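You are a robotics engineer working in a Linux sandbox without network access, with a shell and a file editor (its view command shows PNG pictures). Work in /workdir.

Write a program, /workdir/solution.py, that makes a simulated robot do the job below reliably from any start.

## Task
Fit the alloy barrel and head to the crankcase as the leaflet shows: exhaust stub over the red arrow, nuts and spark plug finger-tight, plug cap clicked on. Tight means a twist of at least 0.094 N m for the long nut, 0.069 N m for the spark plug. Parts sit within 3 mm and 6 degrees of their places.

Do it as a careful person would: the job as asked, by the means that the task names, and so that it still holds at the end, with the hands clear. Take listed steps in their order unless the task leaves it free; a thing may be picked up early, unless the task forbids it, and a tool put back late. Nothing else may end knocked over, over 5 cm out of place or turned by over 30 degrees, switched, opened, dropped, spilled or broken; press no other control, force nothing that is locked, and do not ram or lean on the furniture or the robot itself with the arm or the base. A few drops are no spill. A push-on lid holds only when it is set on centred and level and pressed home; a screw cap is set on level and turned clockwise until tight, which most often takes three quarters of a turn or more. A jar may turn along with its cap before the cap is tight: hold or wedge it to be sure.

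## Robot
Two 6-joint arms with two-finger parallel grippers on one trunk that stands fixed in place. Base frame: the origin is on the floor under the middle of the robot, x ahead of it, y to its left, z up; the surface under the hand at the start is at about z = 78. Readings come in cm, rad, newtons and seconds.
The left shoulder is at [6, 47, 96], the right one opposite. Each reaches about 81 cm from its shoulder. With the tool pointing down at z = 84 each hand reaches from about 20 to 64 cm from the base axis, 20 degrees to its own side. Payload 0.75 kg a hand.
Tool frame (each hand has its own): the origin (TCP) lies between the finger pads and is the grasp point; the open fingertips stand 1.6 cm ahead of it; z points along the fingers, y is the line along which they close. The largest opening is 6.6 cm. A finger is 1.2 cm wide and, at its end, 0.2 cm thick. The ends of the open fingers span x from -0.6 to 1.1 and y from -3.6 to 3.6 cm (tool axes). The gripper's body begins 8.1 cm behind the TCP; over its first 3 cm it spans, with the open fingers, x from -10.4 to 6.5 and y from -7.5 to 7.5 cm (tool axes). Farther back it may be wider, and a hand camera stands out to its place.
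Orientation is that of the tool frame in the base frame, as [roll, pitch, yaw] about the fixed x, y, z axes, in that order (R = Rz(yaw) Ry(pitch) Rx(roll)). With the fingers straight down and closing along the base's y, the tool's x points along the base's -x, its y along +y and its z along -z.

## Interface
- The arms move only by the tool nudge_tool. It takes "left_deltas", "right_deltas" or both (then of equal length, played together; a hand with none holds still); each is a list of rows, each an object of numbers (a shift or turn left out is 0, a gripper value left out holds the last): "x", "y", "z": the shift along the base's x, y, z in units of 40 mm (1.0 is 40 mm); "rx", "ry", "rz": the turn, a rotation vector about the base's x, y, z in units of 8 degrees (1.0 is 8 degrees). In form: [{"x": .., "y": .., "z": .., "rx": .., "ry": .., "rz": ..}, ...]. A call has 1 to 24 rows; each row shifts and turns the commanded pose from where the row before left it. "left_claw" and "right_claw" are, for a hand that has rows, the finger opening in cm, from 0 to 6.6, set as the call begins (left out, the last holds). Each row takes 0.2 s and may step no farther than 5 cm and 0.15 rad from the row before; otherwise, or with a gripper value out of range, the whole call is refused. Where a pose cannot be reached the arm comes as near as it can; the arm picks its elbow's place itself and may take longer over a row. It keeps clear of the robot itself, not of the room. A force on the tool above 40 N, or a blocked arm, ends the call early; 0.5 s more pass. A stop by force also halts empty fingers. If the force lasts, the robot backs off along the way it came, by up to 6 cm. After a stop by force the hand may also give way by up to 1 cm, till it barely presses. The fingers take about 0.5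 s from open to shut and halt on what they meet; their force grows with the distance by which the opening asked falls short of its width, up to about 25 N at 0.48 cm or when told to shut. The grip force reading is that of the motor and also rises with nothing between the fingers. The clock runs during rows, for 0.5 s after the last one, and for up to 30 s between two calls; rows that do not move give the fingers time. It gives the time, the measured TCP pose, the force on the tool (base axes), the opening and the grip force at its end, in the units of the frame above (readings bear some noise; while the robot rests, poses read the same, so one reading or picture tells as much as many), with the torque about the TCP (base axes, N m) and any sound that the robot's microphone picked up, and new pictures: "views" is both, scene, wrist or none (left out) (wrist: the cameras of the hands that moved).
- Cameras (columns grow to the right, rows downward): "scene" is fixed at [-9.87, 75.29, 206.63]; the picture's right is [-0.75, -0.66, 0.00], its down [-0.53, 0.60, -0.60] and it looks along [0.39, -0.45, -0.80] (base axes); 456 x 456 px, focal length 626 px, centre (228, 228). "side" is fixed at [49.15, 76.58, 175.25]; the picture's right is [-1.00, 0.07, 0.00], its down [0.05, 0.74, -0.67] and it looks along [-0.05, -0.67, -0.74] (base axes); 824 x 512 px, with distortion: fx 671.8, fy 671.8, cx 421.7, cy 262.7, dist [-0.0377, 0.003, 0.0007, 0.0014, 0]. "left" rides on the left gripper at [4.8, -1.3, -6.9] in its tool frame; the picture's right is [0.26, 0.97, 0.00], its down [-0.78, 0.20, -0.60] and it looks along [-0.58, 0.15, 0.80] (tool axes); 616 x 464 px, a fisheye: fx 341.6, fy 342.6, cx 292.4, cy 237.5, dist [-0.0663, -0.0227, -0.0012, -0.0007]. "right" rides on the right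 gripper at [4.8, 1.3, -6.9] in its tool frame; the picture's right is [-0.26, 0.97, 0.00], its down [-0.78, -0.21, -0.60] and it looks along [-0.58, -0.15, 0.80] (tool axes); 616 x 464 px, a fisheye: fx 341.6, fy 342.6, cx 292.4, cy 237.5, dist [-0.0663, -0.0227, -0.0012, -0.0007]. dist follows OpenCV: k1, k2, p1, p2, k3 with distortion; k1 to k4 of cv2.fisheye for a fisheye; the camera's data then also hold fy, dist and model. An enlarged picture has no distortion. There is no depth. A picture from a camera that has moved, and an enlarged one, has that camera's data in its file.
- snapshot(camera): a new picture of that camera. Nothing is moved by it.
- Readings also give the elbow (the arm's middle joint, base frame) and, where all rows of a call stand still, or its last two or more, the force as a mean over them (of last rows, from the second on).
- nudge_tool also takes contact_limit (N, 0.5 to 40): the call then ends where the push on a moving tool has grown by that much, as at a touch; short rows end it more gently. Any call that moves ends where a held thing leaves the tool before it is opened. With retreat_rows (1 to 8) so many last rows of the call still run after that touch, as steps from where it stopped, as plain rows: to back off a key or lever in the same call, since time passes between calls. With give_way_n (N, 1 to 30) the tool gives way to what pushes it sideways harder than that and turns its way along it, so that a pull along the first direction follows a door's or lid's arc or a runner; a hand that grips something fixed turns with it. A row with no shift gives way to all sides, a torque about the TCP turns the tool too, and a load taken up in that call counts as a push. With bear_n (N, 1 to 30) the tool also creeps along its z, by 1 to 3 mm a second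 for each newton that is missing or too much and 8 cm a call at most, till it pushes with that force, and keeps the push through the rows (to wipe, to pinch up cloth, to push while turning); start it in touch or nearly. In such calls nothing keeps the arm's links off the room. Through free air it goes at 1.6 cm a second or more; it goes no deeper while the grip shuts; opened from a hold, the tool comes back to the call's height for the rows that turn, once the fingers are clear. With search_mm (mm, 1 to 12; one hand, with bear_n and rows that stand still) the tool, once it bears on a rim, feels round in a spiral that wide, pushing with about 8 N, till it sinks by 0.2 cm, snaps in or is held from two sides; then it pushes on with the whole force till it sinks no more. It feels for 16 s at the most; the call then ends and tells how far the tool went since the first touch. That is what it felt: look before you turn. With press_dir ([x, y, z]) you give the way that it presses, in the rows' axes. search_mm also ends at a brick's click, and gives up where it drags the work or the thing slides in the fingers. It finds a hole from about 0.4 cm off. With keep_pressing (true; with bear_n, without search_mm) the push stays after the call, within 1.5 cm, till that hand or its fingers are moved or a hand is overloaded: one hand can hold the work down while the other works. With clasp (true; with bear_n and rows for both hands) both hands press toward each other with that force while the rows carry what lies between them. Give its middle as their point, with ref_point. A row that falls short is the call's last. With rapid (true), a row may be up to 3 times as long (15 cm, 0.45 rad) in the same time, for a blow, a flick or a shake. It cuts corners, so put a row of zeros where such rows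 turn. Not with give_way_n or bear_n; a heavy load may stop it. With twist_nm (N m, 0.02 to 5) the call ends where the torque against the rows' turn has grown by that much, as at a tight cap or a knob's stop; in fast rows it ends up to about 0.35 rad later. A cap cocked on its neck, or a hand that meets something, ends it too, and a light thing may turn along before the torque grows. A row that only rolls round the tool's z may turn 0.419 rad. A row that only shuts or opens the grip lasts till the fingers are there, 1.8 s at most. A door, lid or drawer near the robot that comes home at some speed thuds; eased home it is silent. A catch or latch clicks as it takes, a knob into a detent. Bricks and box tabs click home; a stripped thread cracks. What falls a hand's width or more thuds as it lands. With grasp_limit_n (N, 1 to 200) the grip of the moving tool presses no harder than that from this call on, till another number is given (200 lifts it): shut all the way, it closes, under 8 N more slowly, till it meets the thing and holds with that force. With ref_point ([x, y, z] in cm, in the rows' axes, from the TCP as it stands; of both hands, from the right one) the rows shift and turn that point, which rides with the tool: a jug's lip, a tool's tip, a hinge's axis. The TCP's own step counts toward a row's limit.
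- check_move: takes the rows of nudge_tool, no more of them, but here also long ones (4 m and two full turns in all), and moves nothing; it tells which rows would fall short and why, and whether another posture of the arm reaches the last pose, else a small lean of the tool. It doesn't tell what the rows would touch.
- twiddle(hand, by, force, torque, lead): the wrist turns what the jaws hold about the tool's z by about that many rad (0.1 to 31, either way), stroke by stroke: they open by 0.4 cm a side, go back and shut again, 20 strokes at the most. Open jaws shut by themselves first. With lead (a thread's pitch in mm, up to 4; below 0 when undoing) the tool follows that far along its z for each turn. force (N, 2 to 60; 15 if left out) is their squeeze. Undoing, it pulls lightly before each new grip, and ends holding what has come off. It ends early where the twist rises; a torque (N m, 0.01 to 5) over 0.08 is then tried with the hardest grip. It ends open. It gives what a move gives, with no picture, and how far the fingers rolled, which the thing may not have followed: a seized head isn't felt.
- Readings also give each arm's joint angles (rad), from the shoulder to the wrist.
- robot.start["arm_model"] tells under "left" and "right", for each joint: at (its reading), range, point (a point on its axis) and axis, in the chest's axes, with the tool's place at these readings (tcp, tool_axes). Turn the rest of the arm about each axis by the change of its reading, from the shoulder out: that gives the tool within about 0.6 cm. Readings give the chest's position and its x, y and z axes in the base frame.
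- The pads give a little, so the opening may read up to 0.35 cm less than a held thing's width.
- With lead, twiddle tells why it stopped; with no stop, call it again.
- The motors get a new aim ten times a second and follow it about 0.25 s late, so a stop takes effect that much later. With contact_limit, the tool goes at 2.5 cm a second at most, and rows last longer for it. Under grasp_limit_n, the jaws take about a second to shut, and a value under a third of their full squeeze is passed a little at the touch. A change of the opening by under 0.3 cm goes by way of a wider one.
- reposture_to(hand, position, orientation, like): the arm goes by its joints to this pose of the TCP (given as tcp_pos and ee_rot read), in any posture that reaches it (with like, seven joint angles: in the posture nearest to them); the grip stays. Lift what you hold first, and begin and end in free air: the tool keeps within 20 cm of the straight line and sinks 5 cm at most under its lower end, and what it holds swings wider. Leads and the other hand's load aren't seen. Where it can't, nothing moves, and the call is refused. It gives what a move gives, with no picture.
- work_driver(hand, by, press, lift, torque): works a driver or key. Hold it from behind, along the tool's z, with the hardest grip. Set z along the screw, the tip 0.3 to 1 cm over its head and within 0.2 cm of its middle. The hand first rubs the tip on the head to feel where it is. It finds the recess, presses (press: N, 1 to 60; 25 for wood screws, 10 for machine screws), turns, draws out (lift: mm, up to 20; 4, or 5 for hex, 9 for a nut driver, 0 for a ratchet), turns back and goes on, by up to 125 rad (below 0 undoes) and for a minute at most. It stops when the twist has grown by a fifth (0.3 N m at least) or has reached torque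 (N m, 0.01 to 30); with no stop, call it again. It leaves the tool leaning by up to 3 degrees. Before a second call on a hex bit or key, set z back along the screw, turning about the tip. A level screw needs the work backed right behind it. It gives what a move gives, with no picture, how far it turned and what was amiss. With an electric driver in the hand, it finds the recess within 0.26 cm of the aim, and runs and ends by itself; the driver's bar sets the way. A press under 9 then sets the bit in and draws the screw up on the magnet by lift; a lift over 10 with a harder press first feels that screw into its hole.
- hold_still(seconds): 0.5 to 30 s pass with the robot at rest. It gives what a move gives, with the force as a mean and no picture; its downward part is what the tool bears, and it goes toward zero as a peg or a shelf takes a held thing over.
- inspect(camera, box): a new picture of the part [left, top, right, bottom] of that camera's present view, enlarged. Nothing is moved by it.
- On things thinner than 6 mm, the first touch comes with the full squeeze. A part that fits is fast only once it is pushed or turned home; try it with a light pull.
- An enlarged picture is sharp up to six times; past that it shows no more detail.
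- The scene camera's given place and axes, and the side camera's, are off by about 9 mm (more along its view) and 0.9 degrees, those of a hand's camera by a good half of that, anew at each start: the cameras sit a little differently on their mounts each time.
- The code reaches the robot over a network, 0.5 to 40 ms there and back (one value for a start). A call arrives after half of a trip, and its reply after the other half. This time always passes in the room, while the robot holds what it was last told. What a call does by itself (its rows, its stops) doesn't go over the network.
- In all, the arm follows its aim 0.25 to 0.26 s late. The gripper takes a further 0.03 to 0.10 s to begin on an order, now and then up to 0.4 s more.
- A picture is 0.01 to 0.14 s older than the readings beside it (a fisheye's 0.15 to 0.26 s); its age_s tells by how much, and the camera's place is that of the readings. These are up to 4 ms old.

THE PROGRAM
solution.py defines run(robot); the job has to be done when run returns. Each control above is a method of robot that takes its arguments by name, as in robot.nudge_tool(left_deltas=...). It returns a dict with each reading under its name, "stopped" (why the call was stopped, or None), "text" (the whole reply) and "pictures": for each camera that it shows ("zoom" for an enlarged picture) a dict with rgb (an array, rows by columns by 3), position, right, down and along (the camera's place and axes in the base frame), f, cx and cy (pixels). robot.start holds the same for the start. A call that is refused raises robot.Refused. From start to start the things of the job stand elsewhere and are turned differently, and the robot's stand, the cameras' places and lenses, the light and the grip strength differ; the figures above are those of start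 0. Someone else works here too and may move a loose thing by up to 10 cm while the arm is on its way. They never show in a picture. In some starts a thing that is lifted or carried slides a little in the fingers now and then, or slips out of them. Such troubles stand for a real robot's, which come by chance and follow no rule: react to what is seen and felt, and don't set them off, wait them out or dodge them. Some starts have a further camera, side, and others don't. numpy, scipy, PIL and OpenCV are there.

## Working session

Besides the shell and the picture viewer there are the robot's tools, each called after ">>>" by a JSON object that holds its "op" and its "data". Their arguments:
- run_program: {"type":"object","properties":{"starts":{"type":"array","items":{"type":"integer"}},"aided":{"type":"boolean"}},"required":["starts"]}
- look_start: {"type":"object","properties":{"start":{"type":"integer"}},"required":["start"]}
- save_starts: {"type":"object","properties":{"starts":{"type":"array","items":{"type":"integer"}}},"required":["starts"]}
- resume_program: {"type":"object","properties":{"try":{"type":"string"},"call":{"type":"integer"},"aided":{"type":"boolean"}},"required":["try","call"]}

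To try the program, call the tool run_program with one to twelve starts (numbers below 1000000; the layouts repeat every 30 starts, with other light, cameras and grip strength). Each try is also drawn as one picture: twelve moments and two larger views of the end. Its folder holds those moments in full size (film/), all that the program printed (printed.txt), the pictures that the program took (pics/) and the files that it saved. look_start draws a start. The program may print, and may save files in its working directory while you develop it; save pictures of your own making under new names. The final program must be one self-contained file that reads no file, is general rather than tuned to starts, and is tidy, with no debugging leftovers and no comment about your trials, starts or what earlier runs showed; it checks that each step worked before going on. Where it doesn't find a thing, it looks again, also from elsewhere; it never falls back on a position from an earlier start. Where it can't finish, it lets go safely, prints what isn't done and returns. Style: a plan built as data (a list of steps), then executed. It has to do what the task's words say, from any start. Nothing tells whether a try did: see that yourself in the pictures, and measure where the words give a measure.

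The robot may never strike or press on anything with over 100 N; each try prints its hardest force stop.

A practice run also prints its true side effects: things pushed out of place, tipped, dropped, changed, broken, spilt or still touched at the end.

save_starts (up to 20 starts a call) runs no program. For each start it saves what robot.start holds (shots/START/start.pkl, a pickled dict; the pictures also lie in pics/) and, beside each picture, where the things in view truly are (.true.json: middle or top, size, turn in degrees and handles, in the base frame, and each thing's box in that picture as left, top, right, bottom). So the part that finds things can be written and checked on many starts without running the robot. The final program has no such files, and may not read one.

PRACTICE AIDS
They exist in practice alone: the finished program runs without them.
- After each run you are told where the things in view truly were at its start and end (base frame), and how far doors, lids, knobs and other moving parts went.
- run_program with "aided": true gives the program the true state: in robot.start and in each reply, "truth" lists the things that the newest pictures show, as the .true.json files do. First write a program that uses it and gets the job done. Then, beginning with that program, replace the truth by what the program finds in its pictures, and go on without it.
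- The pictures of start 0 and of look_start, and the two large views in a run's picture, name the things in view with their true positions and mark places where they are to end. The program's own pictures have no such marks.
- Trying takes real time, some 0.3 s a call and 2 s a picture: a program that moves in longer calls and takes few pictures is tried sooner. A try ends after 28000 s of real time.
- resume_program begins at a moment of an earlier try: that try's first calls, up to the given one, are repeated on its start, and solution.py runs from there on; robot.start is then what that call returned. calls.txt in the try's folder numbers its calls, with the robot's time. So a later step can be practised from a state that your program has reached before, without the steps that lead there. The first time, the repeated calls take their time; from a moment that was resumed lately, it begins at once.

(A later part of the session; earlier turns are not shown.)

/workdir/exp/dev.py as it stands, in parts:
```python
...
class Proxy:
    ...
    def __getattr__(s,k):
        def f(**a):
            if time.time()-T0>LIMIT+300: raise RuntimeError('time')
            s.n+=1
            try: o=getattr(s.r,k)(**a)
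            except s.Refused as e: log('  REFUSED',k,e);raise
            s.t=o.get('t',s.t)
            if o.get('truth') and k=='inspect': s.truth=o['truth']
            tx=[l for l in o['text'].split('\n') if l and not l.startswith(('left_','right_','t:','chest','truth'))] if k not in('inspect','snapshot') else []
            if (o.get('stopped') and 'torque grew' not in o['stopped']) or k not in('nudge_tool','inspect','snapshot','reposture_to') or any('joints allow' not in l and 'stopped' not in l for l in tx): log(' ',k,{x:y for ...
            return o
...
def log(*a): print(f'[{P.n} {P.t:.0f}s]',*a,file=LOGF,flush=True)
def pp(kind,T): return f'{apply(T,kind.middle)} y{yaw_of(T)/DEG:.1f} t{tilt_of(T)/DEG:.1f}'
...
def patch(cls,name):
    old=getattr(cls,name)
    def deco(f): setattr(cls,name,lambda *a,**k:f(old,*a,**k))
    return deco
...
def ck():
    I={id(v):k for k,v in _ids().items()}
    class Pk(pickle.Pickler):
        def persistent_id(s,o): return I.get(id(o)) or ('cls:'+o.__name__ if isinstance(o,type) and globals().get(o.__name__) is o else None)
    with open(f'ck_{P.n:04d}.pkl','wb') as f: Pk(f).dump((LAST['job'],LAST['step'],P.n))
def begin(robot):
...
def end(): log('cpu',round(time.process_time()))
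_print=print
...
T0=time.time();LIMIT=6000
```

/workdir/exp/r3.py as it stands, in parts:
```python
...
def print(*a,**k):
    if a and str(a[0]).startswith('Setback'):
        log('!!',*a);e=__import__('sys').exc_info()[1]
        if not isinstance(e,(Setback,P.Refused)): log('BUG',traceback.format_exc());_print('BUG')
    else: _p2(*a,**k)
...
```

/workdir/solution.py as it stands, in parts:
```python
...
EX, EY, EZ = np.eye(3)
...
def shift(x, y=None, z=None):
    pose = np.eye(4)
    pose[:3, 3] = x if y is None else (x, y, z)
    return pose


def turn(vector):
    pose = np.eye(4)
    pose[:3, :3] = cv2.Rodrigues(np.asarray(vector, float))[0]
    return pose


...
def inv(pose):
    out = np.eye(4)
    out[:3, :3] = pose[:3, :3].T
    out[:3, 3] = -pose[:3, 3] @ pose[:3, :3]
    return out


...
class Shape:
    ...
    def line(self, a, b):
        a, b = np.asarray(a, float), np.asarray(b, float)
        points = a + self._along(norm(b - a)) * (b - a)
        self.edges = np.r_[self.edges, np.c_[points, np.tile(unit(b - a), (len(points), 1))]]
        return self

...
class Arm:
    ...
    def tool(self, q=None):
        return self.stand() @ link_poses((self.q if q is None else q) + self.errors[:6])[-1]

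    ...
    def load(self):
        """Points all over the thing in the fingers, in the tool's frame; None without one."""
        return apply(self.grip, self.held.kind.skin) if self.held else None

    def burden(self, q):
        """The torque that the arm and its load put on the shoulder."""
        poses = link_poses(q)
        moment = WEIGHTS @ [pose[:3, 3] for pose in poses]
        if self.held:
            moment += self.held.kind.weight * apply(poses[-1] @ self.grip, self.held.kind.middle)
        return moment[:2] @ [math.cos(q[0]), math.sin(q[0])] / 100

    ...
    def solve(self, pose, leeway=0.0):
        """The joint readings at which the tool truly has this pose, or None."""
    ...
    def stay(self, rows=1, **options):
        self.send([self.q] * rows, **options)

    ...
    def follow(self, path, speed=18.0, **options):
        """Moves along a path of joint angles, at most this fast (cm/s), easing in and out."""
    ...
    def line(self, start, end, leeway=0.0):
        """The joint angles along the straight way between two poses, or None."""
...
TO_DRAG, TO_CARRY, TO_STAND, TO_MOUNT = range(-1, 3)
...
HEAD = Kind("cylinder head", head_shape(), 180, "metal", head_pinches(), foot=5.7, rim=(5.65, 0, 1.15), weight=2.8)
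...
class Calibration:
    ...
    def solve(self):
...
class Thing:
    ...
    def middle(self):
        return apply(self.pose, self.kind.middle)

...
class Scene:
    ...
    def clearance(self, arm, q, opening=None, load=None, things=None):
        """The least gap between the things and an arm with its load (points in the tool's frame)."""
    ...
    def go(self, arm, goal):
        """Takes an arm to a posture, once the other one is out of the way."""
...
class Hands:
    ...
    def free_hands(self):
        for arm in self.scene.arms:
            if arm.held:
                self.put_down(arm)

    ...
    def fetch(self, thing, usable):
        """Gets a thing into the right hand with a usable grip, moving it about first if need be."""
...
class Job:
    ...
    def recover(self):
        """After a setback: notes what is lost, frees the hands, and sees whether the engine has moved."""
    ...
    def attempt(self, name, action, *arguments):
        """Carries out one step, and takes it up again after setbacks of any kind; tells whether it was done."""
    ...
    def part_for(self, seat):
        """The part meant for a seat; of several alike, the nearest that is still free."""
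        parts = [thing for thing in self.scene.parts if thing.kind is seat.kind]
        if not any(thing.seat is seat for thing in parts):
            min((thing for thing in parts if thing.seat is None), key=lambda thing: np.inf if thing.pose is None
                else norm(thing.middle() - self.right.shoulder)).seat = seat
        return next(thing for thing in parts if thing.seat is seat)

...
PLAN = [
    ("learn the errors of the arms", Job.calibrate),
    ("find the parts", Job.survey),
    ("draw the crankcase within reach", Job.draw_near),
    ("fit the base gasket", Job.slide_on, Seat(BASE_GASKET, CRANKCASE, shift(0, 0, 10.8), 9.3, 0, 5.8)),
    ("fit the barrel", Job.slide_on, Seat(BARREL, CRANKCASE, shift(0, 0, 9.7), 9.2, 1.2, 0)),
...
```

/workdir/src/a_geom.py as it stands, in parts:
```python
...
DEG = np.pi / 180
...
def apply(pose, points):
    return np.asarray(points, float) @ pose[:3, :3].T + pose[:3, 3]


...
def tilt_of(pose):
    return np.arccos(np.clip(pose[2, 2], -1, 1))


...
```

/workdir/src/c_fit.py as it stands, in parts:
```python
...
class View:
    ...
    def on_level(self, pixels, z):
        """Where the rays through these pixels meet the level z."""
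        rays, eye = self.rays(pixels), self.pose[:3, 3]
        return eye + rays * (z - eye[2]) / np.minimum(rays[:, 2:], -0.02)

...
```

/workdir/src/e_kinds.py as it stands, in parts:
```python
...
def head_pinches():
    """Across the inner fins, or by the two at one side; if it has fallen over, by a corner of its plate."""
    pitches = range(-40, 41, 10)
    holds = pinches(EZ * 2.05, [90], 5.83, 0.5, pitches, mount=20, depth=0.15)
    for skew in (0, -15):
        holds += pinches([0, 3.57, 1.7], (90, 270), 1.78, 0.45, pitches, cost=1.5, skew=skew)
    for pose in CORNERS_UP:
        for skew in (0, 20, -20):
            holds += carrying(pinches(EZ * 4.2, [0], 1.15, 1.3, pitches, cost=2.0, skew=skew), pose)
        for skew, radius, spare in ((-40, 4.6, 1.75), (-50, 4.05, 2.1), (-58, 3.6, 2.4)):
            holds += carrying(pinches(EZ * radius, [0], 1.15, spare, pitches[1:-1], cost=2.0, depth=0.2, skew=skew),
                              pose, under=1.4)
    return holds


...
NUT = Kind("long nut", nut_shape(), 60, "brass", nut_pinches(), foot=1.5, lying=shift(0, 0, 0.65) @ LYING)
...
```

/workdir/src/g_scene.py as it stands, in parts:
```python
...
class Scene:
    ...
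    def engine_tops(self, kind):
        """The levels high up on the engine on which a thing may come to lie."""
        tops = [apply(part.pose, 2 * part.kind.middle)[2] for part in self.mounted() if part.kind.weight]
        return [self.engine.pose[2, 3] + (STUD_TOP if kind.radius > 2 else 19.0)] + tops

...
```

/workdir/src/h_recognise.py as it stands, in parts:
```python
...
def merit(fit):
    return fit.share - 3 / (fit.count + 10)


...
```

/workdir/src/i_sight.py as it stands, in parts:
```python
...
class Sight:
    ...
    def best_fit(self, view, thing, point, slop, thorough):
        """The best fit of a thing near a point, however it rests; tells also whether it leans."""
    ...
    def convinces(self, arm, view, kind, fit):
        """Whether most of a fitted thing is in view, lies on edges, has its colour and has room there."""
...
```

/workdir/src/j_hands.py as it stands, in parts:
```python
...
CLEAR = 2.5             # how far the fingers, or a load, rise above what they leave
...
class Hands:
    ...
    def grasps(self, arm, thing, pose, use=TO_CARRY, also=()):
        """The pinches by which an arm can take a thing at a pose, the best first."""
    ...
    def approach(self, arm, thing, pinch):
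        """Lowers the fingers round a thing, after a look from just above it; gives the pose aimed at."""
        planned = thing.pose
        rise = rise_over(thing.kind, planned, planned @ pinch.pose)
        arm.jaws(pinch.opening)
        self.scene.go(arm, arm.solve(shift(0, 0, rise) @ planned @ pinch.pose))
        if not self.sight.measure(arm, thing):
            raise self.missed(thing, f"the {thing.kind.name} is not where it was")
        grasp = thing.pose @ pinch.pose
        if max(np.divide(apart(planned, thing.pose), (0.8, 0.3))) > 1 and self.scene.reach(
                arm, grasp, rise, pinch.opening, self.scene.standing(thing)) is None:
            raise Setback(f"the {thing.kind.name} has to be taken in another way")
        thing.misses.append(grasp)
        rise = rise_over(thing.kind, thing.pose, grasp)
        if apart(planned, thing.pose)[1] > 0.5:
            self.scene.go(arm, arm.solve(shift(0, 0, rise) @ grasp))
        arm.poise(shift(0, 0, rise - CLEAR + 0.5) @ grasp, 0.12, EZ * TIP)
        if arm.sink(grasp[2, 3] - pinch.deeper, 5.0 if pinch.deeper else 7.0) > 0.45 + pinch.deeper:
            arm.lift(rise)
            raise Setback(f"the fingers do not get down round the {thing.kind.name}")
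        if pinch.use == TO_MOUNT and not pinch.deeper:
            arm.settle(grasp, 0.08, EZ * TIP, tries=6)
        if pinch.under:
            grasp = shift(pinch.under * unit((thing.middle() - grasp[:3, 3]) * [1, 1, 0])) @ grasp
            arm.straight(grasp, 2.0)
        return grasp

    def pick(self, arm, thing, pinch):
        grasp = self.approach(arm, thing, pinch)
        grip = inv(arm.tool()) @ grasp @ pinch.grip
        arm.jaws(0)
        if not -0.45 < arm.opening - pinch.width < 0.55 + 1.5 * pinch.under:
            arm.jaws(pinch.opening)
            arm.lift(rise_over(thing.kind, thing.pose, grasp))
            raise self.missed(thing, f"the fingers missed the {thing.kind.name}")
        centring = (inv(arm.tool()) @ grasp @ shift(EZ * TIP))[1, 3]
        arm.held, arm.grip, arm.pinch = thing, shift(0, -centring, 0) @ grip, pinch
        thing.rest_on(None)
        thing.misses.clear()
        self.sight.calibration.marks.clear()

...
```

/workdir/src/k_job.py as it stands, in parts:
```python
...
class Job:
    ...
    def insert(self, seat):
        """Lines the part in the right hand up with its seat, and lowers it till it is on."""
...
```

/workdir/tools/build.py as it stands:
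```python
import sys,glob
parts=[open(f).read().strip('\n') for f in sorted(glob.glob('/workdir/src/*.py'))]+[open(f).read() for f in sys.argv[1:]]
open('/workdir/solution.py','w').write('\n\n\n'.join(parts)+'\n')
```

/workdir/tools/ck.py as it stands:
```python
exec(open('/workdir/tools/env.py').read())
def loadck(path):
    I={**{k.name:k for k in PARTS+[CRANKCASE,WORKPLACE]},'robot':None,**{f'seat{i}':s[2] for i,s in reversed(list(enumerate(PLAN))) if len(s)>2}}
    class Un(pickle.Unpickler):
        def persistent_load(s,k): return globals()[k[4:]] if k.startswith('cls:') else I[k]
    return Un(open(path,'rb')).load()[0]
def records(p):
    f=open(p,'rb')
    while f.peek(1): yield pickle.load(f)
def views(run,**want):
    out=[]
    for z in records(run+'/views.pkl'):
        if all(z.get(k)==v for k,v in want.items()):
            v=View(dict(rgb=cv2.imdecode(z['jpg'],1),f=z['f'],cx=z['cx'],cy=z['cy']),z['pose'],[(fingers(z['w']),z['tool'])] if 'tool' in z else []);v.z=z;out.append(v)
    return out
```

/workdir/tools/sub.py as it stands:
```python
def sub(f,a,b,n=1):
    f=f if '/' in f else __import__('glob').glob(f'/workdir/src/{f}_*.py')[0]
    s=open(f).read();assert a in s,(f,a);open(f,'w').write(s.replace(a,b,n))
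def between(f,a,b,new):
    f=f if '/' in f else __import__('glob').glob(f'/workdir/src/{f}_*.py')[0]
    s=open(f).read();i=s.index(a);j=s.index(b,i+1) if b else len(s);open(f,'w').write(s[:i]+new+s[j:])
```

```bash
cd /workdir && cat > /tmp/e4.py <<'E'
import sys;sys.path.insert(0,'tools')
from sub import *
sub('e','((-40, 4.6, 1.75), (-50, 4.05, 2.1), (-58, 3.6, 2.4))','((-46, 4.9, 2.0), (-58, 4.2, 2.4))')
sub('e','under=1.4','under=2.0')
sub('j','0.55 + 1.5 * pinch.under','0.55 + 1.2 * pinch.under')
sub('j','rise - CLEAR + 0.5) @ grasp, 0.12','rise - CLEAR + 0.5 + pinch.under) @ grasp, 0.12')
E
python3 /tmp/e4.py; awk '/DROP long nut/{f=1} f' runs/055_start612/log.txt | grep -vE "settle|anchor|roll|sink" | grep -vE "examine.* m0\.[0-4]|examine.* m-|refit r (crank|cyl)" | awk '/sweep/{n++; if(n>2) next} !/sweep/{n=0} 1' | cut -c1-210 | head -90
```

```text
[208 286s]  DROP long nut [ 50.94 -32.61  89.37] y-92.2 t7.7 engine [ 53.9  -11.11]
[209 287s]   nudge_tool {'right_claw': 2.84} heard: thud
[210 288s] !! Setback in 'draw the crankcase within reach': d
[210 288s]  RECOVER
[219 300s]   sweep r [ 46.34 -32.47  79.2 ] ['long nut']
[220 300s]    examine r long nut m0.81 n143 True [ 52.58 -29.69  79.83] y-39.8 t88.2 | true [52.8, -29.5, 79.8] y11.0 t90 z[79.2, 80.5]
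[220 300s]  PICK right long nut [ 52.58 -29.69  79.85] y-39.8 t90.0 lean 45 use 1 cost 0.7
[225 310s]    refit r long nut m0.87 n140  d [ 0.05  0.09 -0.16] [1.9 1.2 1.2] [ 52.63 -29.6   79.69] y-38.6 t90.7 | true [52.8, -29.5, 79.8] y11.0 t90 z[79.2, 80.5] 
[234 319s]    grip r long nut m0.93 n154  d [-0.09 -0.16  0.16] [ 3.6 -0.9  4.1] [ 52.5  -29.58  83.45] y-39.0 t88.5 | true [52.7, -29.6, 83.6] y64.0 t91 z[83.0, 84.3] w1.42
[238 328s]    grip r long nut m0.94 n152  d [ 0.02  0.04 -0.08] [-4.   0.7 -4.5] [ 57.75 -39.67  83.47] y-159.0 t0.6 | true [58.1, -39.5, 83.6] y-69.0 t179 z[82.1, 85.1] w1.42
[244 335s]  RELEASE long nut [ 57.5  -40.05  80.58] y-164.6 t0.2 w 1.42 F [ 8.  -0.1 -3.4]
[248 339s]    refit r long nut m0.94 n165  d [-0.15 -0.08 -0.15] [0.7 0.1 0.1] [ 57.53 -40.11  80.54] y-164.9 t0.7 | true [57.8, -39.9, 80.7] y-74.0 t180 z[79.2, 82.2] 
[248 339s]  PICK right crankcase [ 53.99 -11.1   89.16] y-90.3 t0.0 lean 30 use 1 cost -0.9
[275 375s]  RELEASE crankcase [ 53.49 -19.15  89.18] y-88.6 t1.0 w 0.54 F [3.3 1.4 3. ]
[279 381s]  PICK right crankcase [ 51.86 -18.49  89.16] y-62.5 t0.0 lean 30 use 1 cost -0.5
[306 417s]  RELEASE crankcase [ 49.17 -27.62  89.2 ] y-63.9 t0.9 w 0.58 F [12.   2.8  5.4]
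[310 422s]  PICK right crankcase [ 49.44 -27.78  89.16] y-71.4 t0.0 lean 30 use 1 cost -0.5
[329 449s]  RELEASE crankcase [ 47.92 -27.71  89.14] y-70.5 t1.0 w 0.55 F [ 3.1  2.6 -0.2]
[341 465s]    BOARD [ 48.84 -11.04] -0.4 []
[361 494s] STEP 3 fit the base gasket
[361 494s]  PICK right base gasket [41.3   6.49 80.09] y5.6 t0.0 lean 20 use 2 cost 0.1
[365 501s]    refit r base gasket m0.98 n159  d [-0.02 -0.01  0.03] [0.2 0.1 0.1] [41.28  6.49 80.11] y5.6 t0.2 | true [41.2, 6.4, 80.1] y-84.0 t0 z[80.0, 80.1] 
[373 509s]    grip r base gasket m0.96 n139  d [ 0.1   0.03 -0.29] [ 2.9 -0.6  0.9] [41.17  6.24 83.48] y3.8 t2.3 | true [41.1, 6.2, 83.4] y-86.0 t2 z[83.1, 83.7] w2.16
[373 509s]  INSERT base gasket
[374 511s]  DROP base gasket [45.86 -3.9  94.18] y-15.6 t1.3 engine [ 48.03 -27.28]
[375 513s]   nudge_tool {'right_claw': 3.7600000000000002} heard: thud
[376 514s] !! Setback in 'fit the base gasket': d
[376 514s]  RECOVER
[385 527s]    examine r base gasket m0.98 n186 True [45.87 -4.06 79.28] y-16.1 t0.1 | true [45.8, -4.0, 79.3] y-106.0 t0 z[79.2, 79.3]
[385 527s]  PICK right base gasket [45.87 -4.06 79.25] y-16.1 t0.0 lean 0 use 2 cost 1.0
[389 532s]    refit r base gasket m0.98 n158  d [-0.05  0.03  0.  ] [0.  0.2 0. ] [45.82 -4.03 79.25] y-16.1 t0.2 | true [45.8, -4.0, 79.3] y-106.0 t0 z[79.2, 79.3] 
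[397 541s]    grip r base gasket m0.98 n143  d [-0.3   0.13 -0.09] [ 0.1  0.1 -2.4] [46.   -4.27 82.37] y-13.8 t0.8 | true [46.0, -4.3, 82.3] y-103.0 t1 z[82.2, 82.4] w2.14
[397 541s]  INSERT base gasket
[400 546s]    grip r base gasket m0.97 n141  d [ 0.01 -0.   -0.  ] [ 0.  -0.1  0. ] [ 48.27 -27.46 102.53] y27.0 t0.8 | true [48.4, -27.4, 102.5] y-63.0 t1 z[102.4, 102.7] w2.14
[424 566s]  RELEASE base gasket [ 48.22 -27.21  95.63] y27.1 t0.8 w 2.13 F [ 1.2 -0.6  3.8]
[428 569s]    refit r base gasket m0.96 n129  d [0.04 0.04 0.01] [ 0.5 -0.5  0.2] [ 48.13 -27.23  90.04] y-62.6 t0.3 | true [48.3, -27.2, 90.1] y-62.0 t0 z[90.0, 90.1] 
[428 569s] STEP 4 fit the barrel
[431 574s]    refit r alloy barrel m0.77 n307  d [ 0.08 -0.01  0.13] [ 0.2 -0.4 -0.1] [ 41.69 -60.06  82.13] y74.9 t0.4 | true [42.8, -60.3, 82.0] y75.0 t0 z[78.0, 86.0] 
[431 574s]    stub 0 [ 41.61 -60.04  82.  ] y75.1 t0.0 | true [42.8, -60.3, 82.0] y75.0 t0 z[78.0, 86.0]
[431 574s]  PICK right alloy barrel [ 41.61 -60.04  82.  ] y75.1 t0.0 lean 0 use 2 cost 0.0
[435 579s]    refit r alloy barrel m0.98 n255  d [ 0.03 -0.04  0.01] [-0.2  0.2  0. ] [ 41.64 -60.09  82.01] y75.1 t0.3 | true [42.8, -60.3, 82.0] y75.0 t0 z[78.0, 86.0] 
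[451 597s]    grip r alloy barrel m0.88 n144  d [-0.12 -0.03 -0.05] [0.2 0.  1.4] [ 40.99 -59.85  97.15] y73.7 t2.1 | true [42.1, -60.1, 97.1] y74.0 t2 z[92.9, 101.3] w3.68
[451 597s]  INSERT alloy barrel
[452 602s]  DROP alloy barrel [ 47.42 -38.57 106.2 ] y-152.4 t1.2 engine [ 48.02 -27.3 ]
[453 604s]   nudge_tool {'right_claw': 5.25} heard: thud
[454 605s] !! Setback in 'fit the barrel': d
[454 605s]  RECOVER
[461 612s]    refit r alloy barrel m0.22 n61 BAD d [-0.31 -0.01  0.06] [-0.9  0.4 -0.1] [ 47.76 -27.23  92.96] y-62.8 t0.9 | true [48.8, -38.3, 83.9] y-168.0 t18 z[77.9, 90.0] 
[464 615s]    refit r alloy barrel m0.18 n78 BAD d [-0.29 -0.14  1.6 ] [-2.9 -0.4 -0.2] [ 47.78 -27.37  94.5 ] y-63.0 t2.9 | true [48.8, -38.3, 83.9] y-168.0 t18 z[77.9, 90.0] 
[467 619s]    refit r alloy barrel m0.23 n86 BAD d [ 0.54  0.64 -0.14] [ 0.6 -3.2  1.1] [ 48.61 -26.58  92.76] y-61.7 t3.3 | true [48.8, -38.3, 83.9] y-168.0 t18 z[77.9, 90.0] 
[470 623s]    examine r alloy barrel m0.94 n377 True [ 48.57 -39.02  83.68] y-168.5 t17.3 | true [48.8, -38.3, 83.9] y-168.0 t18 z[77.9, 90.0]
[473 630s]    refit r alloy barrel m0.80 n343  d [-0.03 -0.03  0.15] [0.1 0.4 0.2] [ 48.54 -39.05  83.83] y-168.3 t17.4 | true [48.8, -38.3, 83.9] y-168.0 t18 z[77.9, 90.0] 
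[473 630s]    stub 0 [ 48.57 -39.02  83.68] y-168.5 t17.3 | true [48.8, -38.3, 83.9] y-168.0 t18 z[77.9, 90.0]
[473 630s]  PICK right alloy barrel [ 48.57 -39.02  83.68] y-168.5 t17.3 lean 8 use 2 cost 0.1
[477 637s]    refit r alloy barrel m0.83 n351  d [0.08 0.04 0.1 ] [0.6 0.1 0.4] [ 48.65 -38.98  83.78] y-168.1 t18.0 | true [48.8, -38.3, 83.9] y-168.0 t18 z[77.9, 90.0] 
[493 654s]    grip r alloy barrel m0.81 n298  d [-0.02  0.1   0.03] [0.1 0.1 0.2] [ 48.47 -39.04  91.18] y-168.1 t17.9 | true [48.6, -38.4, 91.4] y-168.0 t17 z[85.5, 97.3] w3.7
[493 654s]  INSERT alloy barrel
[496 662s]    grip r alloy barrel m0.76 n282  d [-0.03 -0.01 -0.02] [ 0.2 -0.2  0.1] [ 47.85 -27.41 105.09] y-63.3 t0.1 | true [47.4, -27.7, 105.1] y-63.0 t1 z[101.0, 109.2] w3.7
[517 684s]  RELEASE alloy barrel [ 48.09 -27.27  92.98] y-62.7 t0.6 w 3.7 F [ 0.6  1.7 -2.6]
[521 688s]    refit r alloy barrel m0.78 n286  d [ 0.03  0.04 -0.05] [-0.   0.4 -0.2] [ 48.07 -27.29  92.92] y-63.0 t0.9 | true [47.6, -27.6, 92.9] y-63.0 t0 z[88.9, 96.9] 
[521 688s] STEP 5 fit the head gasket
[521 688s]  PICK right copper head gasket [55.11  6.02 80.04] y-8.3 t0.1 lean 40 use 1 cost 0.3
[525 695s]    refit r copper head gasket m0.96 n168  d [-0.04 -0.19 -0.02] [ 0.2  0.1 -0. ] [55.07  5.83 80.02] y-8.3 t0.2 | true [55.0, 5.9, 80.0] y-98.0 t0 z[80.0, 80.1] 
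[537 706s]    grip r copper head gasket m0.93 n128  d [ 0.18  0.09 -0.26] [ 5.5 -1.6  2.2] [54.82  6.75 83.88] y-11.0 t2.9 | true [54.7, 6.8, 83.9] y-100.0 t3 z[83.5, 84.3] w2.42
[541 714s]    grip r copper head gasket m0.91 n128  d [0.01 0.02 0.  ] [ 0.  -0.5 -0.7] [ 42.14 -10.66  83.18] y-133.8 t1.1 | true [42.2, -10.8, 83.2] y136.0 t1 z[83.0, 83.4] w2.42
[550 723s]  RELEASE copper head gasket [ 42.42 -10.95  80.03] y-134.0 t0.4 w 2.4 F [-2.  -3.6  3.1]
[554 727s]    refit r copper head gasket m0.96 n179  d [ 0.14  0.04 -0.16] [0.3 7.3 1.2] [ 42.38 -10.96  79.88] y-133.6 t7.4 | true [42.5, -11.1, 79.8] y136.0 t7 z[79.0, 80.7] 
[554 727s]  PICK right copper head gasket [ 42.38 -10.96  79.88] y-133.6 t7.4 lean 7 use 2 cost 0.0
[558 736s]    refit r copper head gasket m0.98 n168  d [ 0.05 -0.09 -0.03] [ 0.2 -0.1 -0.1] [ 42.43 -11.05  79.85] y-133.7 t7.3 | true [42.5, -11.1, 79.8] y136.0 t7 z[79.0, 80.7] 
[571 748s]    grip r copper head gasket m0.98 n133  d [-0.02  0.09 -0.07] [ 0.1 -0.3 -0.5] [ 42.31 -11.1   83.16] y-132.7 t7.9 | true [42.3, -11.1, 83.1] y137.0 t8 z[82.2, 84.0] w2.35
[571 748s]  INSERT copper head gasket
[575 755s]    grip r copper head gasket m0.98 n135  d [-0.    0.01 -0.  ] [ 0.2 -0.1 -0.1] [ 48.07 -27.45 102.44] y117.5 t0.4 | true [48.2, -27.4, 102.5] y28.0 t0 z[102.4, 102.5] w2.35
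[588 765s]  RELEASE copper head gasket [ 48.1  -27.3   97.73] y117.3 t0.2 w 2.35 F [1.9 0.6 2.8]
[592 769s]    refit r copper head gasket m0.95 n130  d [-0.06  0.09  0.05] [0. 0. 0.] [ 48.04 -27.23  97.  ] y-62.7 t0.4 | true [48.2, -27.2, 97.0] y28.0 t0 z[96.9, 97.0] 
[592 769s] STEP 6 fit the head
[592 769s]  PICK right cylinder head [ 50.94 -50.02  79.47] y-90.4 t0.0 lean 0 use 2 cost 0.0
[603 784s]   nudge_tool {} stopped in row 7 (right hand): the held thing left the tool; the commanded pose is now the measured one
[603 784s] !! Setback in 'fit the head': the right arm was stopped in row 7 (right hand): the held thing left the tool; the commanded pose is now the measured one
[603 784s]  RECOVER
[613 797s]    examine r cylinder head m0.96 n450 True [ 50.64 -50.23  79.45] y92.6 t0.5 | true [51.1, -50.1, 79.5] y-87.0 t0 z[78.0, 81.0]
[613 797s]  PICK right cylinder head [ 50.64 -50.23  79.47] y92.6 t0.0 lean 0 use 2 cost 0.0
[631 817s]    grip r cylinder head m0.93 n341  d [ 0.    0.04 -0.  ] [0.2 0.3 0.1] [ 50.51 -50.21  84.28] y92.3 t0.7 | true [50.9, -50.1, 84.3] y-87.0 t0 z[82.8, 85.8] w5.85
[631 817s]  INSERT cylinder head
[634 822s]    grip r cylinder head m0.91 n336  d [-0.03 -0.01  0.03] [ 0.1 -0.1 -0. ] [ 47.77 -27.19 103.74] y117.5 t0.5 | true [47.9, -27.2, 103.8] y-62.0 t1 z[102.2, 105.4] w5.85
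[649 834s]  RELEASE cylinder head [ 48.04 -27.33  98.48] y117.4 t0.5 w 5.85 F [-0.2  0.8  1.3]
[653 838s] STEP 7 run a long nut down
[653 838s]  PICK right long nut [ 34.27 -13.41  79.5 ] y3.9 t0.0 lean 0 use 2 cost 0.0
[657 843s]    refit r long nut m0.86 n151  d [0.04 0.21 0.14] [ 0.8 -0.2  1.6] [ 34.3  -13.2   79.64] y5.6 t0.9 | true [34.4, -13.3, 79.5] y93.0 t0 z[78.0, 81.0] 
[668 854s]    grip r long nut m0.97 n120  d [-0.05  0.04 -0.06] [ 0.1 -0.9  1.9] [ 34.37 -13.18  83.3 ] y3.4 t0.8 | true [34.4, -13.3, 83.3] y94.0 t0 z[81.8, 84.8] w1.2
[668 854s]  INSERT long nut
```

```bash
cd /workdir && awk '/STEP 7/{f=1} f' runs/055_start612/log.txt | grep -E "DROP|!!|STEP|PICK|long nut m0\.[5-9]|FAILED" | sed 's/ d \[[^]]*\] \[[^]]*\]//; s/long nut/nut/g; s/ z\[.*//; s/ [0-9]*s\]/]/' | cut -c1-140 | head -70; ls runs/055_start612/ck_* | sed 's/.*ck_//' | tr '\n' ' '
```

```text
[653] STEP 7 run a nut down
[653]  PICK right nut [ 34.27 -13.41  79.5 ] y3.9 t0.0 lean 0 use 2 cost 0.0
[657]    refit r nut m0.86 n151  [ 34.3  -13.2   79.64] y5.6 t0.9 | true [34.4, -13.3, 79.5] y93.0 t0
[668]    grip r nut m0.97 n120  [ 34.37 -13.18  83.3 ] y3.4 t0.8 | true [34.4, -13.3, 83.3] y94.0 t0
[669]  DROP nut [ 48.8  -28.25 106.58] y-30.4 t0.5 engine [ 48.02 -27.25]
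[671] !! Setback in 'run a nut down': d
[678]    refit r nut m0.53 n72  [ 52.08 -28.41  99.27] y-55.2 t11.4 | true [49.8, -28.4, 99.9] y24.0 t35
[699] !! Setback in 'run a nut down': the nut is not on its thread
[737]    examine l nut m0.56 n100 False [40.72  9.8  80.91] y95.5 t73.4 | true [32.5, -5.0, 79.5] y-179.0 t0
[742]    examine r nut m0.53 n87 False [40.95  3.13 79.84] y-90.6 t90.4 | true [37.5, -7.2, 80.7] y36.0 t0
[745]    examine r nut m0.69 n124 False [40.81  1.75 81.15] y50.0 t58.7 | true [37.5, -7.2, 80.7] y36.0 t0
[752]    examine r nut m0.54 n82 False [54.64  7.92 79.83] y-92.2 t90.7 | true [37.5, -7.2, 80.7] y36.0 t0
[756]    examine l nut m0.57 n102 False [54.54  9.25 80.91] y-80.1 t112.4 | true [37.5, -7.2, 80.7] y36.0 t0
[774]    examine r nut m0.61 n48 False [41.19  3.35 79.84] y89.9 t90.1 | true [37.5, -7.2, 80.7] y36.0 t0
[777]    examine r nut m0.54 n98 False [40.34  2.11 80.92] y-79.3 t81.1 | true [37.5, -7.2, 80.7] y36.0 t0
[791]    examine r nut m0.54 n88 False [41.19  3.28 79.83] y89.6 t89.7 | true [37.5, -7.2, 80.7] y36.0 t0
[793]    examine r nut m0.54 n86 False [54.95  2.92 79.85] y89.0 t89.0 | true [37.5, -7.2, 80.7] y36.0 t0
[796]    examine r nut m0.77 n120 False [41.29  2.44 80.71] y-86.1 t86.5 | true [37.5, -7.2, 80.7] y36.0 t0
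[799]    examine r nut m0.56 n89 False [55.    2.99 79.9 ] y-91.0 t90.6 | true [37.5, -7.2, 80.7] y36.0 t0
[808]    examine r nut m0.82 n120 True [ 48.58 -28.96 100.32] y79.1 t38.8 | true [49.2, -28.8, 100.0] y6.0 t38
[812]    examine r nut m0.89 n18 False [ 50.   -28.52  97.55] y71.6 t90.0 | true [49.2, -28.8, 100.0] y6.0 t38
[825]    examine r nut m0.52 n77 False [41.06  3.04 79.85] y88.1 t88.5 | true [37.5, -7.2, 80.7] y36.0 t0
[828]    examine r nut m0.60 n95 False [41.21  3.39 79.87] y89.8 t89.9 | true [37.5, -7.2, 80.7] y36.0 t0
[833]    examine r nut m0.61 n75 False [54.19  1.23 81.18] y-36.0 t44.9 | true [37.5, -7.2, 80.7] y36.0 t0
[834]    examine r nut m0.64 n116 False [40.82  1.94 81.1 ] y-64.1 t68.0 | true [37.5, -7.2, 80.7] y36.0 t0
[841]    examine r nut m0.75 n117 False [54.66  1.89 80.68] y-98.3 t96.4 | true [37.5, -7.2, 80.7] y36.0 t0
[844]    examine r nut m0.51 n95 False [54.23  7.13 81.19] y40.6 t51.8 | true [37.5, -7.2, 80.7] y36.0 t0
[859]    examine r nut m0.61 n93 False [41.03  3.16 79.85] y88.8 t89.1 | true [37.5, -7.2, 80.7] y36.0 t0
[862]    examine r nut m0.54 n86 False [41.09  3.37 79.86] y-90.6 t90.6 | true [37.5, -7.2, 80.7] y36.0 t0
[905]    examine r nut m0.58 n108 False [53.98  1.8  81.55] y32.9 t30.0 | true [37.5, -7.2, 80.7] y36.0 t0
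[913]    examine r nut m0.69 n105 False [41.19  8.29 80.8 ] y87.7 t88.4 | true [37.5, -7.2, 80.7] y36.0 t0
[914]    examine r nut m0.50 n94 False [54.17  7.18 81.21] y38.9 t48.7 | true [37.5, -7.2, 80.7] y36.0 t0
[915]    examine r nut m0.73 n112 False [41.17  2.44 80.62] y-92.6 t92.0 | true [37.5, -7.2, 80.7] y36.0 t0
[916]    examine r nut m0.55 n102 False [54.18  1.98 80.83] y-81.2 t82.4 | true [37.5, -7.2, 80.7] y36.0 t0
[919]    examine r nut m0.53 n85 False [41.24  3.35 79.86] y88.3 t89.5 | true [37.5, -7.2, 80.7] y36.0 t0
[923]    examine l nut m0.58 n104 False [41.    9.76 80.92] y95.9 t71.9 | true [32.5, -5.0, 79.5] y-179.0 t0
[953]    examine r nut m0.74 n115 False [40.89  8.48 80.88] y-104.5 t101.9 | true [32.5, -5.0, 79.5] y-179.0 t0
[955]    examine r nut m0.55 n88 False [41.15  3.31 79.85] y-90.1 t90.0 | true [37.5, -7.2, 80.7] y36.0 t0
[956]    examine r nut m0.51 n82 False [53.68  1.46 81.24] y58.5 t64.7 | true [37.5, -7.2, 80.7] y36.0 t0
[960]    examine l nut m0.57 n79 False [40.55  9.56 81.18] y90.6 t67.6 | true [32.5, -5.0, 79.5] y-179.0 t0
[964]    examine r nut m0.57 n90 False [41.21  3.36 79.9 ] y89.0 t88.9 | true [37.5, -7.2, 80.7] y36.0 t0
[967]    examine r nut m0.51 n82 False [54.9   2.97 79.87] y88.6 t88.6 | true [37.5, -7.2, 80.7] y36.0 t0
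[1006]    examine r nut m0.63 n98 False [54.92  2.99 79.82] y89.2 t89.4 | true [37.5, -7.2, 80.7] y36.0 t0
[1007]    examine r nut m0.57 n91 False [54.35  7.18 81.09] y-112.1 t107.1 | true [37.5, -7.2, 80.7] y36.0 t0
[1010]    examine r nut m0.53 n96 False [53.47  2.09 81.68] y39.4 t26.1 | true [37.5, -7.2, 80.7] y36.0 t0
[1013]    examine r nut m0.61 n96 False [53.74  7.5  81.28] y-121.2 t116.8 | true [37.5, -7.2, 80.7] y36.0 t0
[1033]    examine l nut m0.56 n102 False [54.15  4.31 80.68] y85.7 t93.4 | true [37.5, -7.2, 80.7] y36.0 t0
[1040] !! Setback in 'run a nut down': the nut is nowhere to be seen
[1056]    examine r nut m0.85 n91 False [40.99  2.72 79.84] y-93.4 t91.5 | true [37.5, -7.2, 80.7] y36.0 t0
[1059]    examine r nut m0.59 n92 False [41.18  3.4  79.83] y-90.9 t90.6 | true [37.5, -7.2, 80.7] y36.0 t0
[1065]    examine r nut m0.60 n95 False [41.33  3.33 79.84] y-90.0 t90.1 | true [37.5, -7.2, 80.7] y36.0 t0
[1066]    examine r nut m0.57 n90 False [54.88  3.01 79.85] y-90.2 t90.3 | true [37.5, -7.2, 80.7] y36.0 t0
[1069]    examine r nut m0.65 n115 False [41.14  3.18 80.61] y-91.4 t93.3 | true [37.5, -7.2, 80.7] y36.0 t0
[1072]    examine r nut m0.59 n106 False [54.03  2.21 81.58] y41.5 t31.8 | true [37.5, -7.2, 80.7] y36.0 t0
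[1128]    examine r nut m0.88 n15 False [ 49.87 -28.33  97.55] y56.8 t90.0 | true [49.2, -28.8, 100.0] y6.0 t38
[1131]    examine r nut m0.90 n20 False [ 50.28 -27.89  97.55] y66.3 t90.0 | true [49.2, -28.8, 100.0] y6.0 t38
[1150]    examine r nut m0.59 n109 False [41.09  8.56 80.8 ] y-100.0 t98.3 | true [32.5, -5.0, 79.5] y-179.0 t0
[1152]    examine r nut m0.79 n122 False [41.06  2.57 80.63] y84.9 t85.3 | true [37.5, -7.2, 80.7] y36.0 t0
[1153]    examine r nut m0.51 n96 False [54.14  7.58 80.79] y98.0 t97.0 | true [37.5, -7.2, 80.7] y36.0 t0
[1154]    examine r nut m0.50 n81 False [54.83  2.95 79.86] y-90.5 t90.6 | true [37.5, -7.2, 80.7] y36.0 t0
[1168]    examine r nut m0.56 n88 False [54.88  3.   79.88] y89.2 t89.4 | true [37.5, -7.2, 80.7] y36.0 t0
[1184]    examine l nut m0.50 n66 False [52.94 17.   82.11] y-87.3 t30.8 | true [37.5, -7.2, 80.7] y36.0 t0
[1208]    examine r nut m0.70 n145 False [54.75  6.64 81.06] y118.7 t112.2 | true [37.5, -7.2, 80.7] y36.0 t0
[1209]    examine r nut m0.54 n97 False [54.79  1.5  80.54] y-100.5 t96.6 | true [37.5, -7.2, 80.7] y36.0 t0
[1212]    examine r nut m0.62 n97 False [55.02  8.72 79.83] y88.8 t89.2 | true [37.5, -7.2, 80.7] y36.0 t0
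[1215]    examine r nut m0.61 n97 False [55.    2.98 79.89] y-90.7 t90.6 | true [37.5, -7.2, 80.7] y36.0 t0
[1234]    examine r nut m0.83 n149 True [ 48.92 -28.93 100.18] y26.7 t35.8 | true [49.2, -28.8, 100.0] y6.0 t38
[1237]    examine r nut m0.90 n20 False [ 50.1  -28.07  97.55] y-100.5 t90.0 | true [49.2, -28.8, 100.0] y6.0 t38
[1256]    examine r nut m0.66 n119 False [40.83  2.36 80.68] y91.4 t91.5 | true [37.5, -7.2, 80.7] y36.0 t0
[1261]    examine r nut m0.56 n88 False [41.19  3.4  79.83] y89.1 t89.0 | true [37.5, -7.2, 80.7] y36.0 t0
0000.pkl 0103.pkl 0133.pkl 0163.pkl 0189.pkl 0210.pkl 0220.pkl 0248.pkl 0279.pkl 0310.pkl 0361.pkl 0373.pkl 0376.pkl 0385.pkl 0397.pkl 0428.pkl 0431.pkl 0451.pkl 0454.pkl 0473.pkl 0493.pkl 0521.pkl 0554.pkl 0571.pkl 0592.pkl 0603.pkl 0613.pkl 0631.pkl 0653.pkl 0668.pkl 0671.pkl 0699.pkl 1040.pkl 1350.pkl 1365.pkl 1432.pkl 1451.pkl 1454.pkl 1467.pkl 1471.pkl 1477.pkl 1480.pkl 1502.pkl 1527.pkl 1540.pkl 1571.pkl 1593.pkl 1654.pkl 1674.pkl 1685.pkl 1713.pkl 1733.pkl 1824.pkl 1847.pkl 1859.pkl 1888.pkl 1907.pkl 1950.pkl 
```

```bash
cd /workdir && export OMP_NUM_THREADS=1 OPENBLAS_NUM_THREADS=1 && awk '/^\[12[7-9][0-9] /{f=1} f' runs/055_start612/log.txt | grep -E "DROP|!!|STEP|PICK|long nut m0\.[5-9]|FAILED" | grep -vE "examine.*False \[[ 0-9.-]* (79|8.)\.[0-9 ]*\]" | sed 's/ d \[[^]]*\] \[[^]]*\]//; s/long nut/nut/g; s/ z\[.*//; s/ [0-9]*s\]/]/' | cut -c1-140 | head -34
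python3 - <<'E'
import sys;sys.path.insert(0,'tools')
from sub import *
sub('g','else 19.0)] + tops','else 19.0)] + tops[-1:]')
E
cat > /tmp/c.py <<'E'
exec(open('tools/ck.py').read())
job=loadck('runs/055_start612/ck_0699.pkl');H=job.hands;S=job.sight;nut=[p for p in job.scene.parts if p.pose is None][0]
for v in views('runs/055_start612',kind='long nut'):
    if v.z['n'] in (808,812,1128,1131,1234,1237):
        p=v.on_level(v.size/2,100)[0];fit,l=S.best_fit(v,nut,p,0,True)
        g=list(itertools.islice(H.grasps(job.right,nut,fit.pose),20))
        print(v.z['n'],round(merit(fit),2),fit.count,l,S.convinces(job.right,v,NUT,fit),apply(fit.pose,NUT.middle),round(tilt_of(fit.pose)/DEG),len(g),[(x.use,round(x.cost,1),x.opening) for x in g[:2]])
E
python3 /tmp/c.py
```

```text
[1350] !! Setback in 'run a nut down': the nut is nowhere to be seen
[1350] FAILED 7
[1350] STEP 8 run a nut down
[1350]  PICK right nut [32.4  -5.09 79.5 ] y30.3 t0.0 lean 0 use 2 cost 0.0
[1354]    refit r nut m0.84 n147  [32.49 -4.86 79.53] y30.9 t0.2 | true [32.5, -5.0, 79.5] y-179.0 t0
[1365]    grip r nut m0.89 n111  [32.38 -4.78 83.09] y30.6 t0.2 | true [32.3, -4.9, 83.1] y-179.0 t0
[1368]    grip r nut m0.84 n111  [ 44.19 -26.35 103.81] y27.4 t0.5 | true [44.3, -26.3, 103.9] y178.0 t0
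[1432]    refit r nut m0.87 n134  [ 44.33 -26.03  99.63] y-60.7 t0.6 | true [44.4, -26.0, 99.7] y-91.0 t0
[1432] STEP 9 run a nut down
[1432]  PICK right nut [37.39 -7.2  80.7 ] y68.3 t0.0 lean 0 use 2 cost 0.0
[1437]    refit r nut m0.90 n158  [37.52 -7.04 80.57] y65.5 t0.4 | true [37.5, -7.2, 80.7] y36.0 t0
[1451]    grip r nut m0.97 n122  [37.61 -6.97 84.51] y66.0 t1.1 | true [37.6, -7.1, 84.5] y36.0 t0
[1452]  DROP nut [ 47.56 -21.87 104.4 ] y29.9 t0.3 engine [ 47.96 -27.31]
[1454] !! Setback in 'run a nut down': d
[1467]    refit r nut m0.51 n90  [ 48.07 -24.48 100.55] y-68.7 t6.5 | true [44.4, -26.0, 99.7] y-91.0 t0
[1467]  PICK right nut [ 48.07 -24.48 100.55] y-68.7 t6.5 lean 7 use 2 cost 0.0
[1471] !! Setback in 'run a nut down': the nut is not where it was
[1477]    refit r nut m0.67 n49  [ 48.69 -22.63 100.92] y-43.5 t4.4 | true [44.4, -26.0, 99.7] y-91.0 t0
[1477]  PICK right nut [ 48.69 -22.63 100.92] y-43.5 t4.4 lean 4 use 2 cost 0.0
[1480] !! Setback in 'run a nut down': the nut is not where it was
[1502]    examine r nut m0.81 n108 True [36.6   4.57 79.83] y-81.2 t90.2 | true [36.5, 4.5, 79.8] y-80.0 t90
[1502]  PICK right nut [36.6   4.57 79.85] y-81.2 t90.0 lean 45 use 1 cost 1.7
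[1506]    refit r nut m0.92 n162  [36.65  4.61 79.88] y-80.9 t89.1 | true [36.5, 4.5, 79.8] y-80.0 t90
[1514]    grip r nut m0.98 n138  [36.52  4.49 83.05] y-81.6 t88.7 | true [36.4, 4.4, 83.0] y-80.0 t91
[1518]    grip r nut m0.91 n129  [ 42.96 -45.19  83.  ] y-106.0 t0.4 | true [43.3, -45.2, 83.1] y-75.0 t179
[1527]    refit r nut m0.97 n91  [ 42.72 -45.    79.45] y-104.4 t0.4 | true [43.3, -45.2, 83.1] y-75.0 t179
[1527]  PICK right nut [ 42.72 -45.    79.5 ] y-104.4 t0.0 lean 0 use 2 cost 0.0
[1531]    refit r nut m0.84 n148  [ 42.73 -44.99  79.48] y-104.2 t0.3 | true [43.3, -45.2, 83.1] y-75.0 t179
[1540]    grip r nut m0.94 n120  [ 42.57 -44.86  83.14] y-104.7 t0.4 | true [42.9, -44.9, 83.2] y-74.0 t179
[1543]    grip r nut m0.83 n109  [ 48.85 -23.55 103.08] y-92.1 t0.3 | true [48.9, -23.5, 103.2] y-62.0 t179
[1571] !! Setback in 'run a nut down': the nut is not on its thread
[1571] FAILED 9
[1571] STEP 10 run a nut down
[1571]  PICK right nut [ 57.53 -40.11  80.7 ] y-164.9 t0.0 lean 0 use 2 cost 0.0
808 0.71 118 True True [ 48.34 -29.   100.48] 28 20 [(1, np.float64(0.6), 2.9000000000000004), (1, np.float64(0.6), 2.9000000000000004)]
812 0.73 128 True True [ 48.4  -28.96 100.55] 39 20 [(1, np.float64(0.6), 2.9000000000000004), (1, np.float64(0.6), 2.9000000000000004)]
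1128 0.76 134 True True [ 48.98 -28.86 100.16] 35 20 [(1, np.float64(0.6), 2.9000000000000004), (1, np.float64(0.6), 2.9000000000000004)]
1131 0.81 142 True True [ 48.9  -28.91 100.16] 35 20 [(1, np.float64(0.6), 2.9000000000000004), (1, np.float64(0.6), 2.9000000000000004)]
1234 0.74 134 True True [ 48.44 -28.97 100.47] 27 20 [(1, np.float64(0.6), 2.9000000000000004), (1, np.float64(0.6), 2.9000000000000004)]
1237 0.77 133 True True [ 48.47 -29.09 100.55] 40 20 [(1, np.float64(0.6), 2.9000000000000004), (2, 0.4, 2.9000000000000004)]
```

```bash
cd /workdir && awk '/^\[1540 /{f=1} /STEP 10/{f=0} f' runs/055_start612/log.txt | sed 's/long nut/nut/g; s/ z\[.*//; s/ [0-9]*s\]/]/' | cut -c1-190; grep -c "not on its thread" runs/0[45]*/log.txt | grep -v ":0"
```

```text
[1540]    grip r nut m0.94 n120  d [-0.06 -0.01  0.01] [ 0.3 -0.4  0.1] [ 42.57 -44.86  83.14] y-104.7 t0.4 | true [42.9, -44.9, 83.2] y-74.0 t179
[1540]  INSERT nut
[1543]    grip r nut m0.83 n109  d [-0.02  0.    0.23] [ 0.1 -0.  -0.2] [ 48.85 -23.55 103.08] y-92.1 t0.3 | true [48.9, -23.5, 103.2] y-62.0 t179
[1544]    refit r crankcase m0.77 n508  d [-0.01  0.   -0.03] [ 0.2 -0.1 -0.1] [ 47.95 -27.32  89.13] y-62.5 t0.2 | true [48.2, -27.2, 89.2] y-62.0 t0
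[1545]    refit r crankcase m0.85 n181  d [0.05 0.04 0.01] [-0.2  0.4 -0. ] [ 48.   -27.29  89.15] y-62.5 t0.3 | true [48.2, -27.2, 89.2] y-62.0 t0
[1551]    settle True 5 [-0.02  0.04  0.21] [ 0.3 -0.2 -0. ]
[1557]    sink left 0.03 moved [ 0.02 -0.06 -1.17] [ 0.2 -0.3 -0.1] F [1.6 0.2 2.6]
[1557]    sink left 0.03 moved [0. 0. 0.] [0. 0. 0.] F [1.6 0.2 2.6]
[1559]    settle True 0 [-0.11 -0.04 -0.01] [-0.2  0.2 -0. ]
[1562]    settle True 2 [ 0.07  0.06 -0.22] [-0.1  0.3  0. ]
[1564]    roll -2.61>2.61  lag 6 Mz 0.01/0.0 w 1.36 tip 21.58
[1565]    settle True 0 [-0.05 -0.15  0.22] [-0.1 -0.5  0. ]
[1570]    settle False 4 [-0.42  0.51  0.25] [ 0.2 -0.   0.7]
[1571] !! Setback in 'run a nut down': the nut is not on its thread
[1571] FAILED 9
runs/041_start418/log.txt:1
runs/050_start484/log.txt:1
runs/055_start612/log.txt:2
```

```bash
cd /workdir && export OMP_NUM_THREADS=1 OPENBLAS_NUM_THREADS=1 && sed -i "s/('left_','right_','t:','chest','truth')/('left_','right_','t:','chest','truth','stops so')/" exp/dev.py && cat > exp/r5.py <<'E'
ATTEMPTS=6
@patch(Hands,'pick')
def _(old,s,arm,thing,pinch):
    try: return old(s,arm,thing,pinch)
    finally: log('   picked w',arm.opening,'of',pinch.width,'under',pinch.under,'open',pinch.opening)
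_p2=print
class GiveUp(BaseException): pass
def print(*a,**k):
    if a and str(a[0]).startswith('Setback'):
        log('!!',*a);e=__import__('sys').exc_info()[1]
        if not isinstance(e,(Setback,P.Refused)): log('BUG',traceback.format_exc());_print('BUG')
        if 'nowhere' in a[0] and LAST['step']>2: raise GiveUp
    else: _p2(*a,**k)
def get(job,seat):
    job.hands.fetch(job.part_for(seat),lambda grip,pinch:pinch.use==TO_MOUNT)
def drop(job,seat):
    get(job,seat);arm,s=job.right,job.scene;th=arm.held;K=th.kind;e=s.engine.middle()
    for _ in range(4000):
        if K.weight:
            p=np.r_[RNG.uniform(38,54),RNG.uniform(-55,-25),RNG.uniform(87,94) if K is HEAD else RNG.uniform(86,89)]
            lean=RNG.uniform(*((1.1,1.9) if K is HEAD else (1.,1.5)));a=RNG.uniform(0,6.3)
            T=turn(lean*np.array([np.cos(a),np.sin(a),0]))@turn(EZ*RNG.uniform(0,6.3))@shift(-K.middle)
        else: p=np.r_[e[:2]+RNG.uniform(-2.8,2.8,2),102.5+K.height/2];T=turn(EZ*RNG.uniform(0,6.3))@shift(-K.middle)
        q=arm.solve(shift(p)@T@inv(arm.grip))
        if q is not None and arm.burden(q)<13.5 and s.clearance(arm,q,load=arm.load())>1: break
    s.go(arm,q);log(' DROP',K.name,pp(K,arm.tool()@arm.grip),'engine',e[:2])
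    arm.stay(3,claw=arm.opening+1.6)
    if K.weight: arm.follow([arm.q+[0,-.12,0,0,.12,0]] if (w:=arm.line(arm.tool(),arm.tool()@shift(0,0,-5),.05)) is None else w,20.)
    arm.stay(3,claw=0)
def again(job,seat):
    job.recover();get(job,seat)
def down(job): job.hands.free_hands()
B,Hd,N,Pl,C=PLAN[4][2],PLAN[6][2],PLAN[7][2],PLAN[19][2],PLAN[21][2]
def rounds(*seats): return [x for z in seats for x in (('drop',drop,z),('again '+z.kind.name,again,z))]
MINE=PLAN[:3]+rounds(Hd,Hd)+rounds(B)+PLAN[4:5]+PLAN[6:7]+rounds(N,N,Pl,C)
def run(robot):
    global RNG
    RNG=np.random.default_rng(int(robot.start['right_tcp_pos'][0]*1000));barrel=RNG.random()<.5
    job,step=begin(robot)
    try:
        for i in range(step,len(MINE) if robot.start['t']==0 else step+1):
            if i in (7,8) and not barrel and robot.start['t']==0: continue
            LAST['step']=i;ck();log('STEP',i,MINE[i][0])
            try: ok=job.attempt(*MINE[i])
            except GiveUp: ok=False
            if not ok:
                _print('FAILED',i,MINE[i][0]);log('FAILED',i);break
            if time.time()-T0>1900: _print('TIME',i);break
    except Exception: log(traceback.format_exc());_print(traceback.format_exc()[-600:])
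    end()
E
python3 tools/build.py exp/dev.py exp/r5.py; python3 tools/lint.py | tail -5; cd /tmp && python3 -c "
exec(open('/workdir/solution.py').read());_print([(i,m[0]) for i,m in enumerate(MINE)])"
```

```text
unused def persistent_load
unused local s in persistent_load
unused global glob
unknown attrs ['Pickler', 'Unpickler', 'equations', 'exc_info', 'exists', 'flush', 'format_exc', 'inspect', 'nudge_tool', 'path', 'process_time', 'read', 'reduceat', 'reposture_to', 'setter', 'suppress', 'time']
long lines [2670, 2671, 2680, 2684, 2686, 2700, 2701, 2705, 2708, 2711, 2714, 2717, 2720, 2730, 2741, 2742, 2746, 2768, 2812]
[(0, 'learn the errors of the arms'), (1, 'find the parts'), (2, 'draw the crankcase within reach'), (3, 'drop'), (4, 'again cylinder head'), (5, 'drop'), (6, 'again cylinder head'), (7, 'drop'), (8, 'again alloy barrel'), (9, 'fit the barrel'), (10, 'fit the head'), (11, 'drop'), (12, 'again long nut'), (13, 'drop'), (14, 'again long nut'), (15, 'drop'), (16, 'again spark plug'), (17, 'drop'), (18, 'again plug cap')]
```

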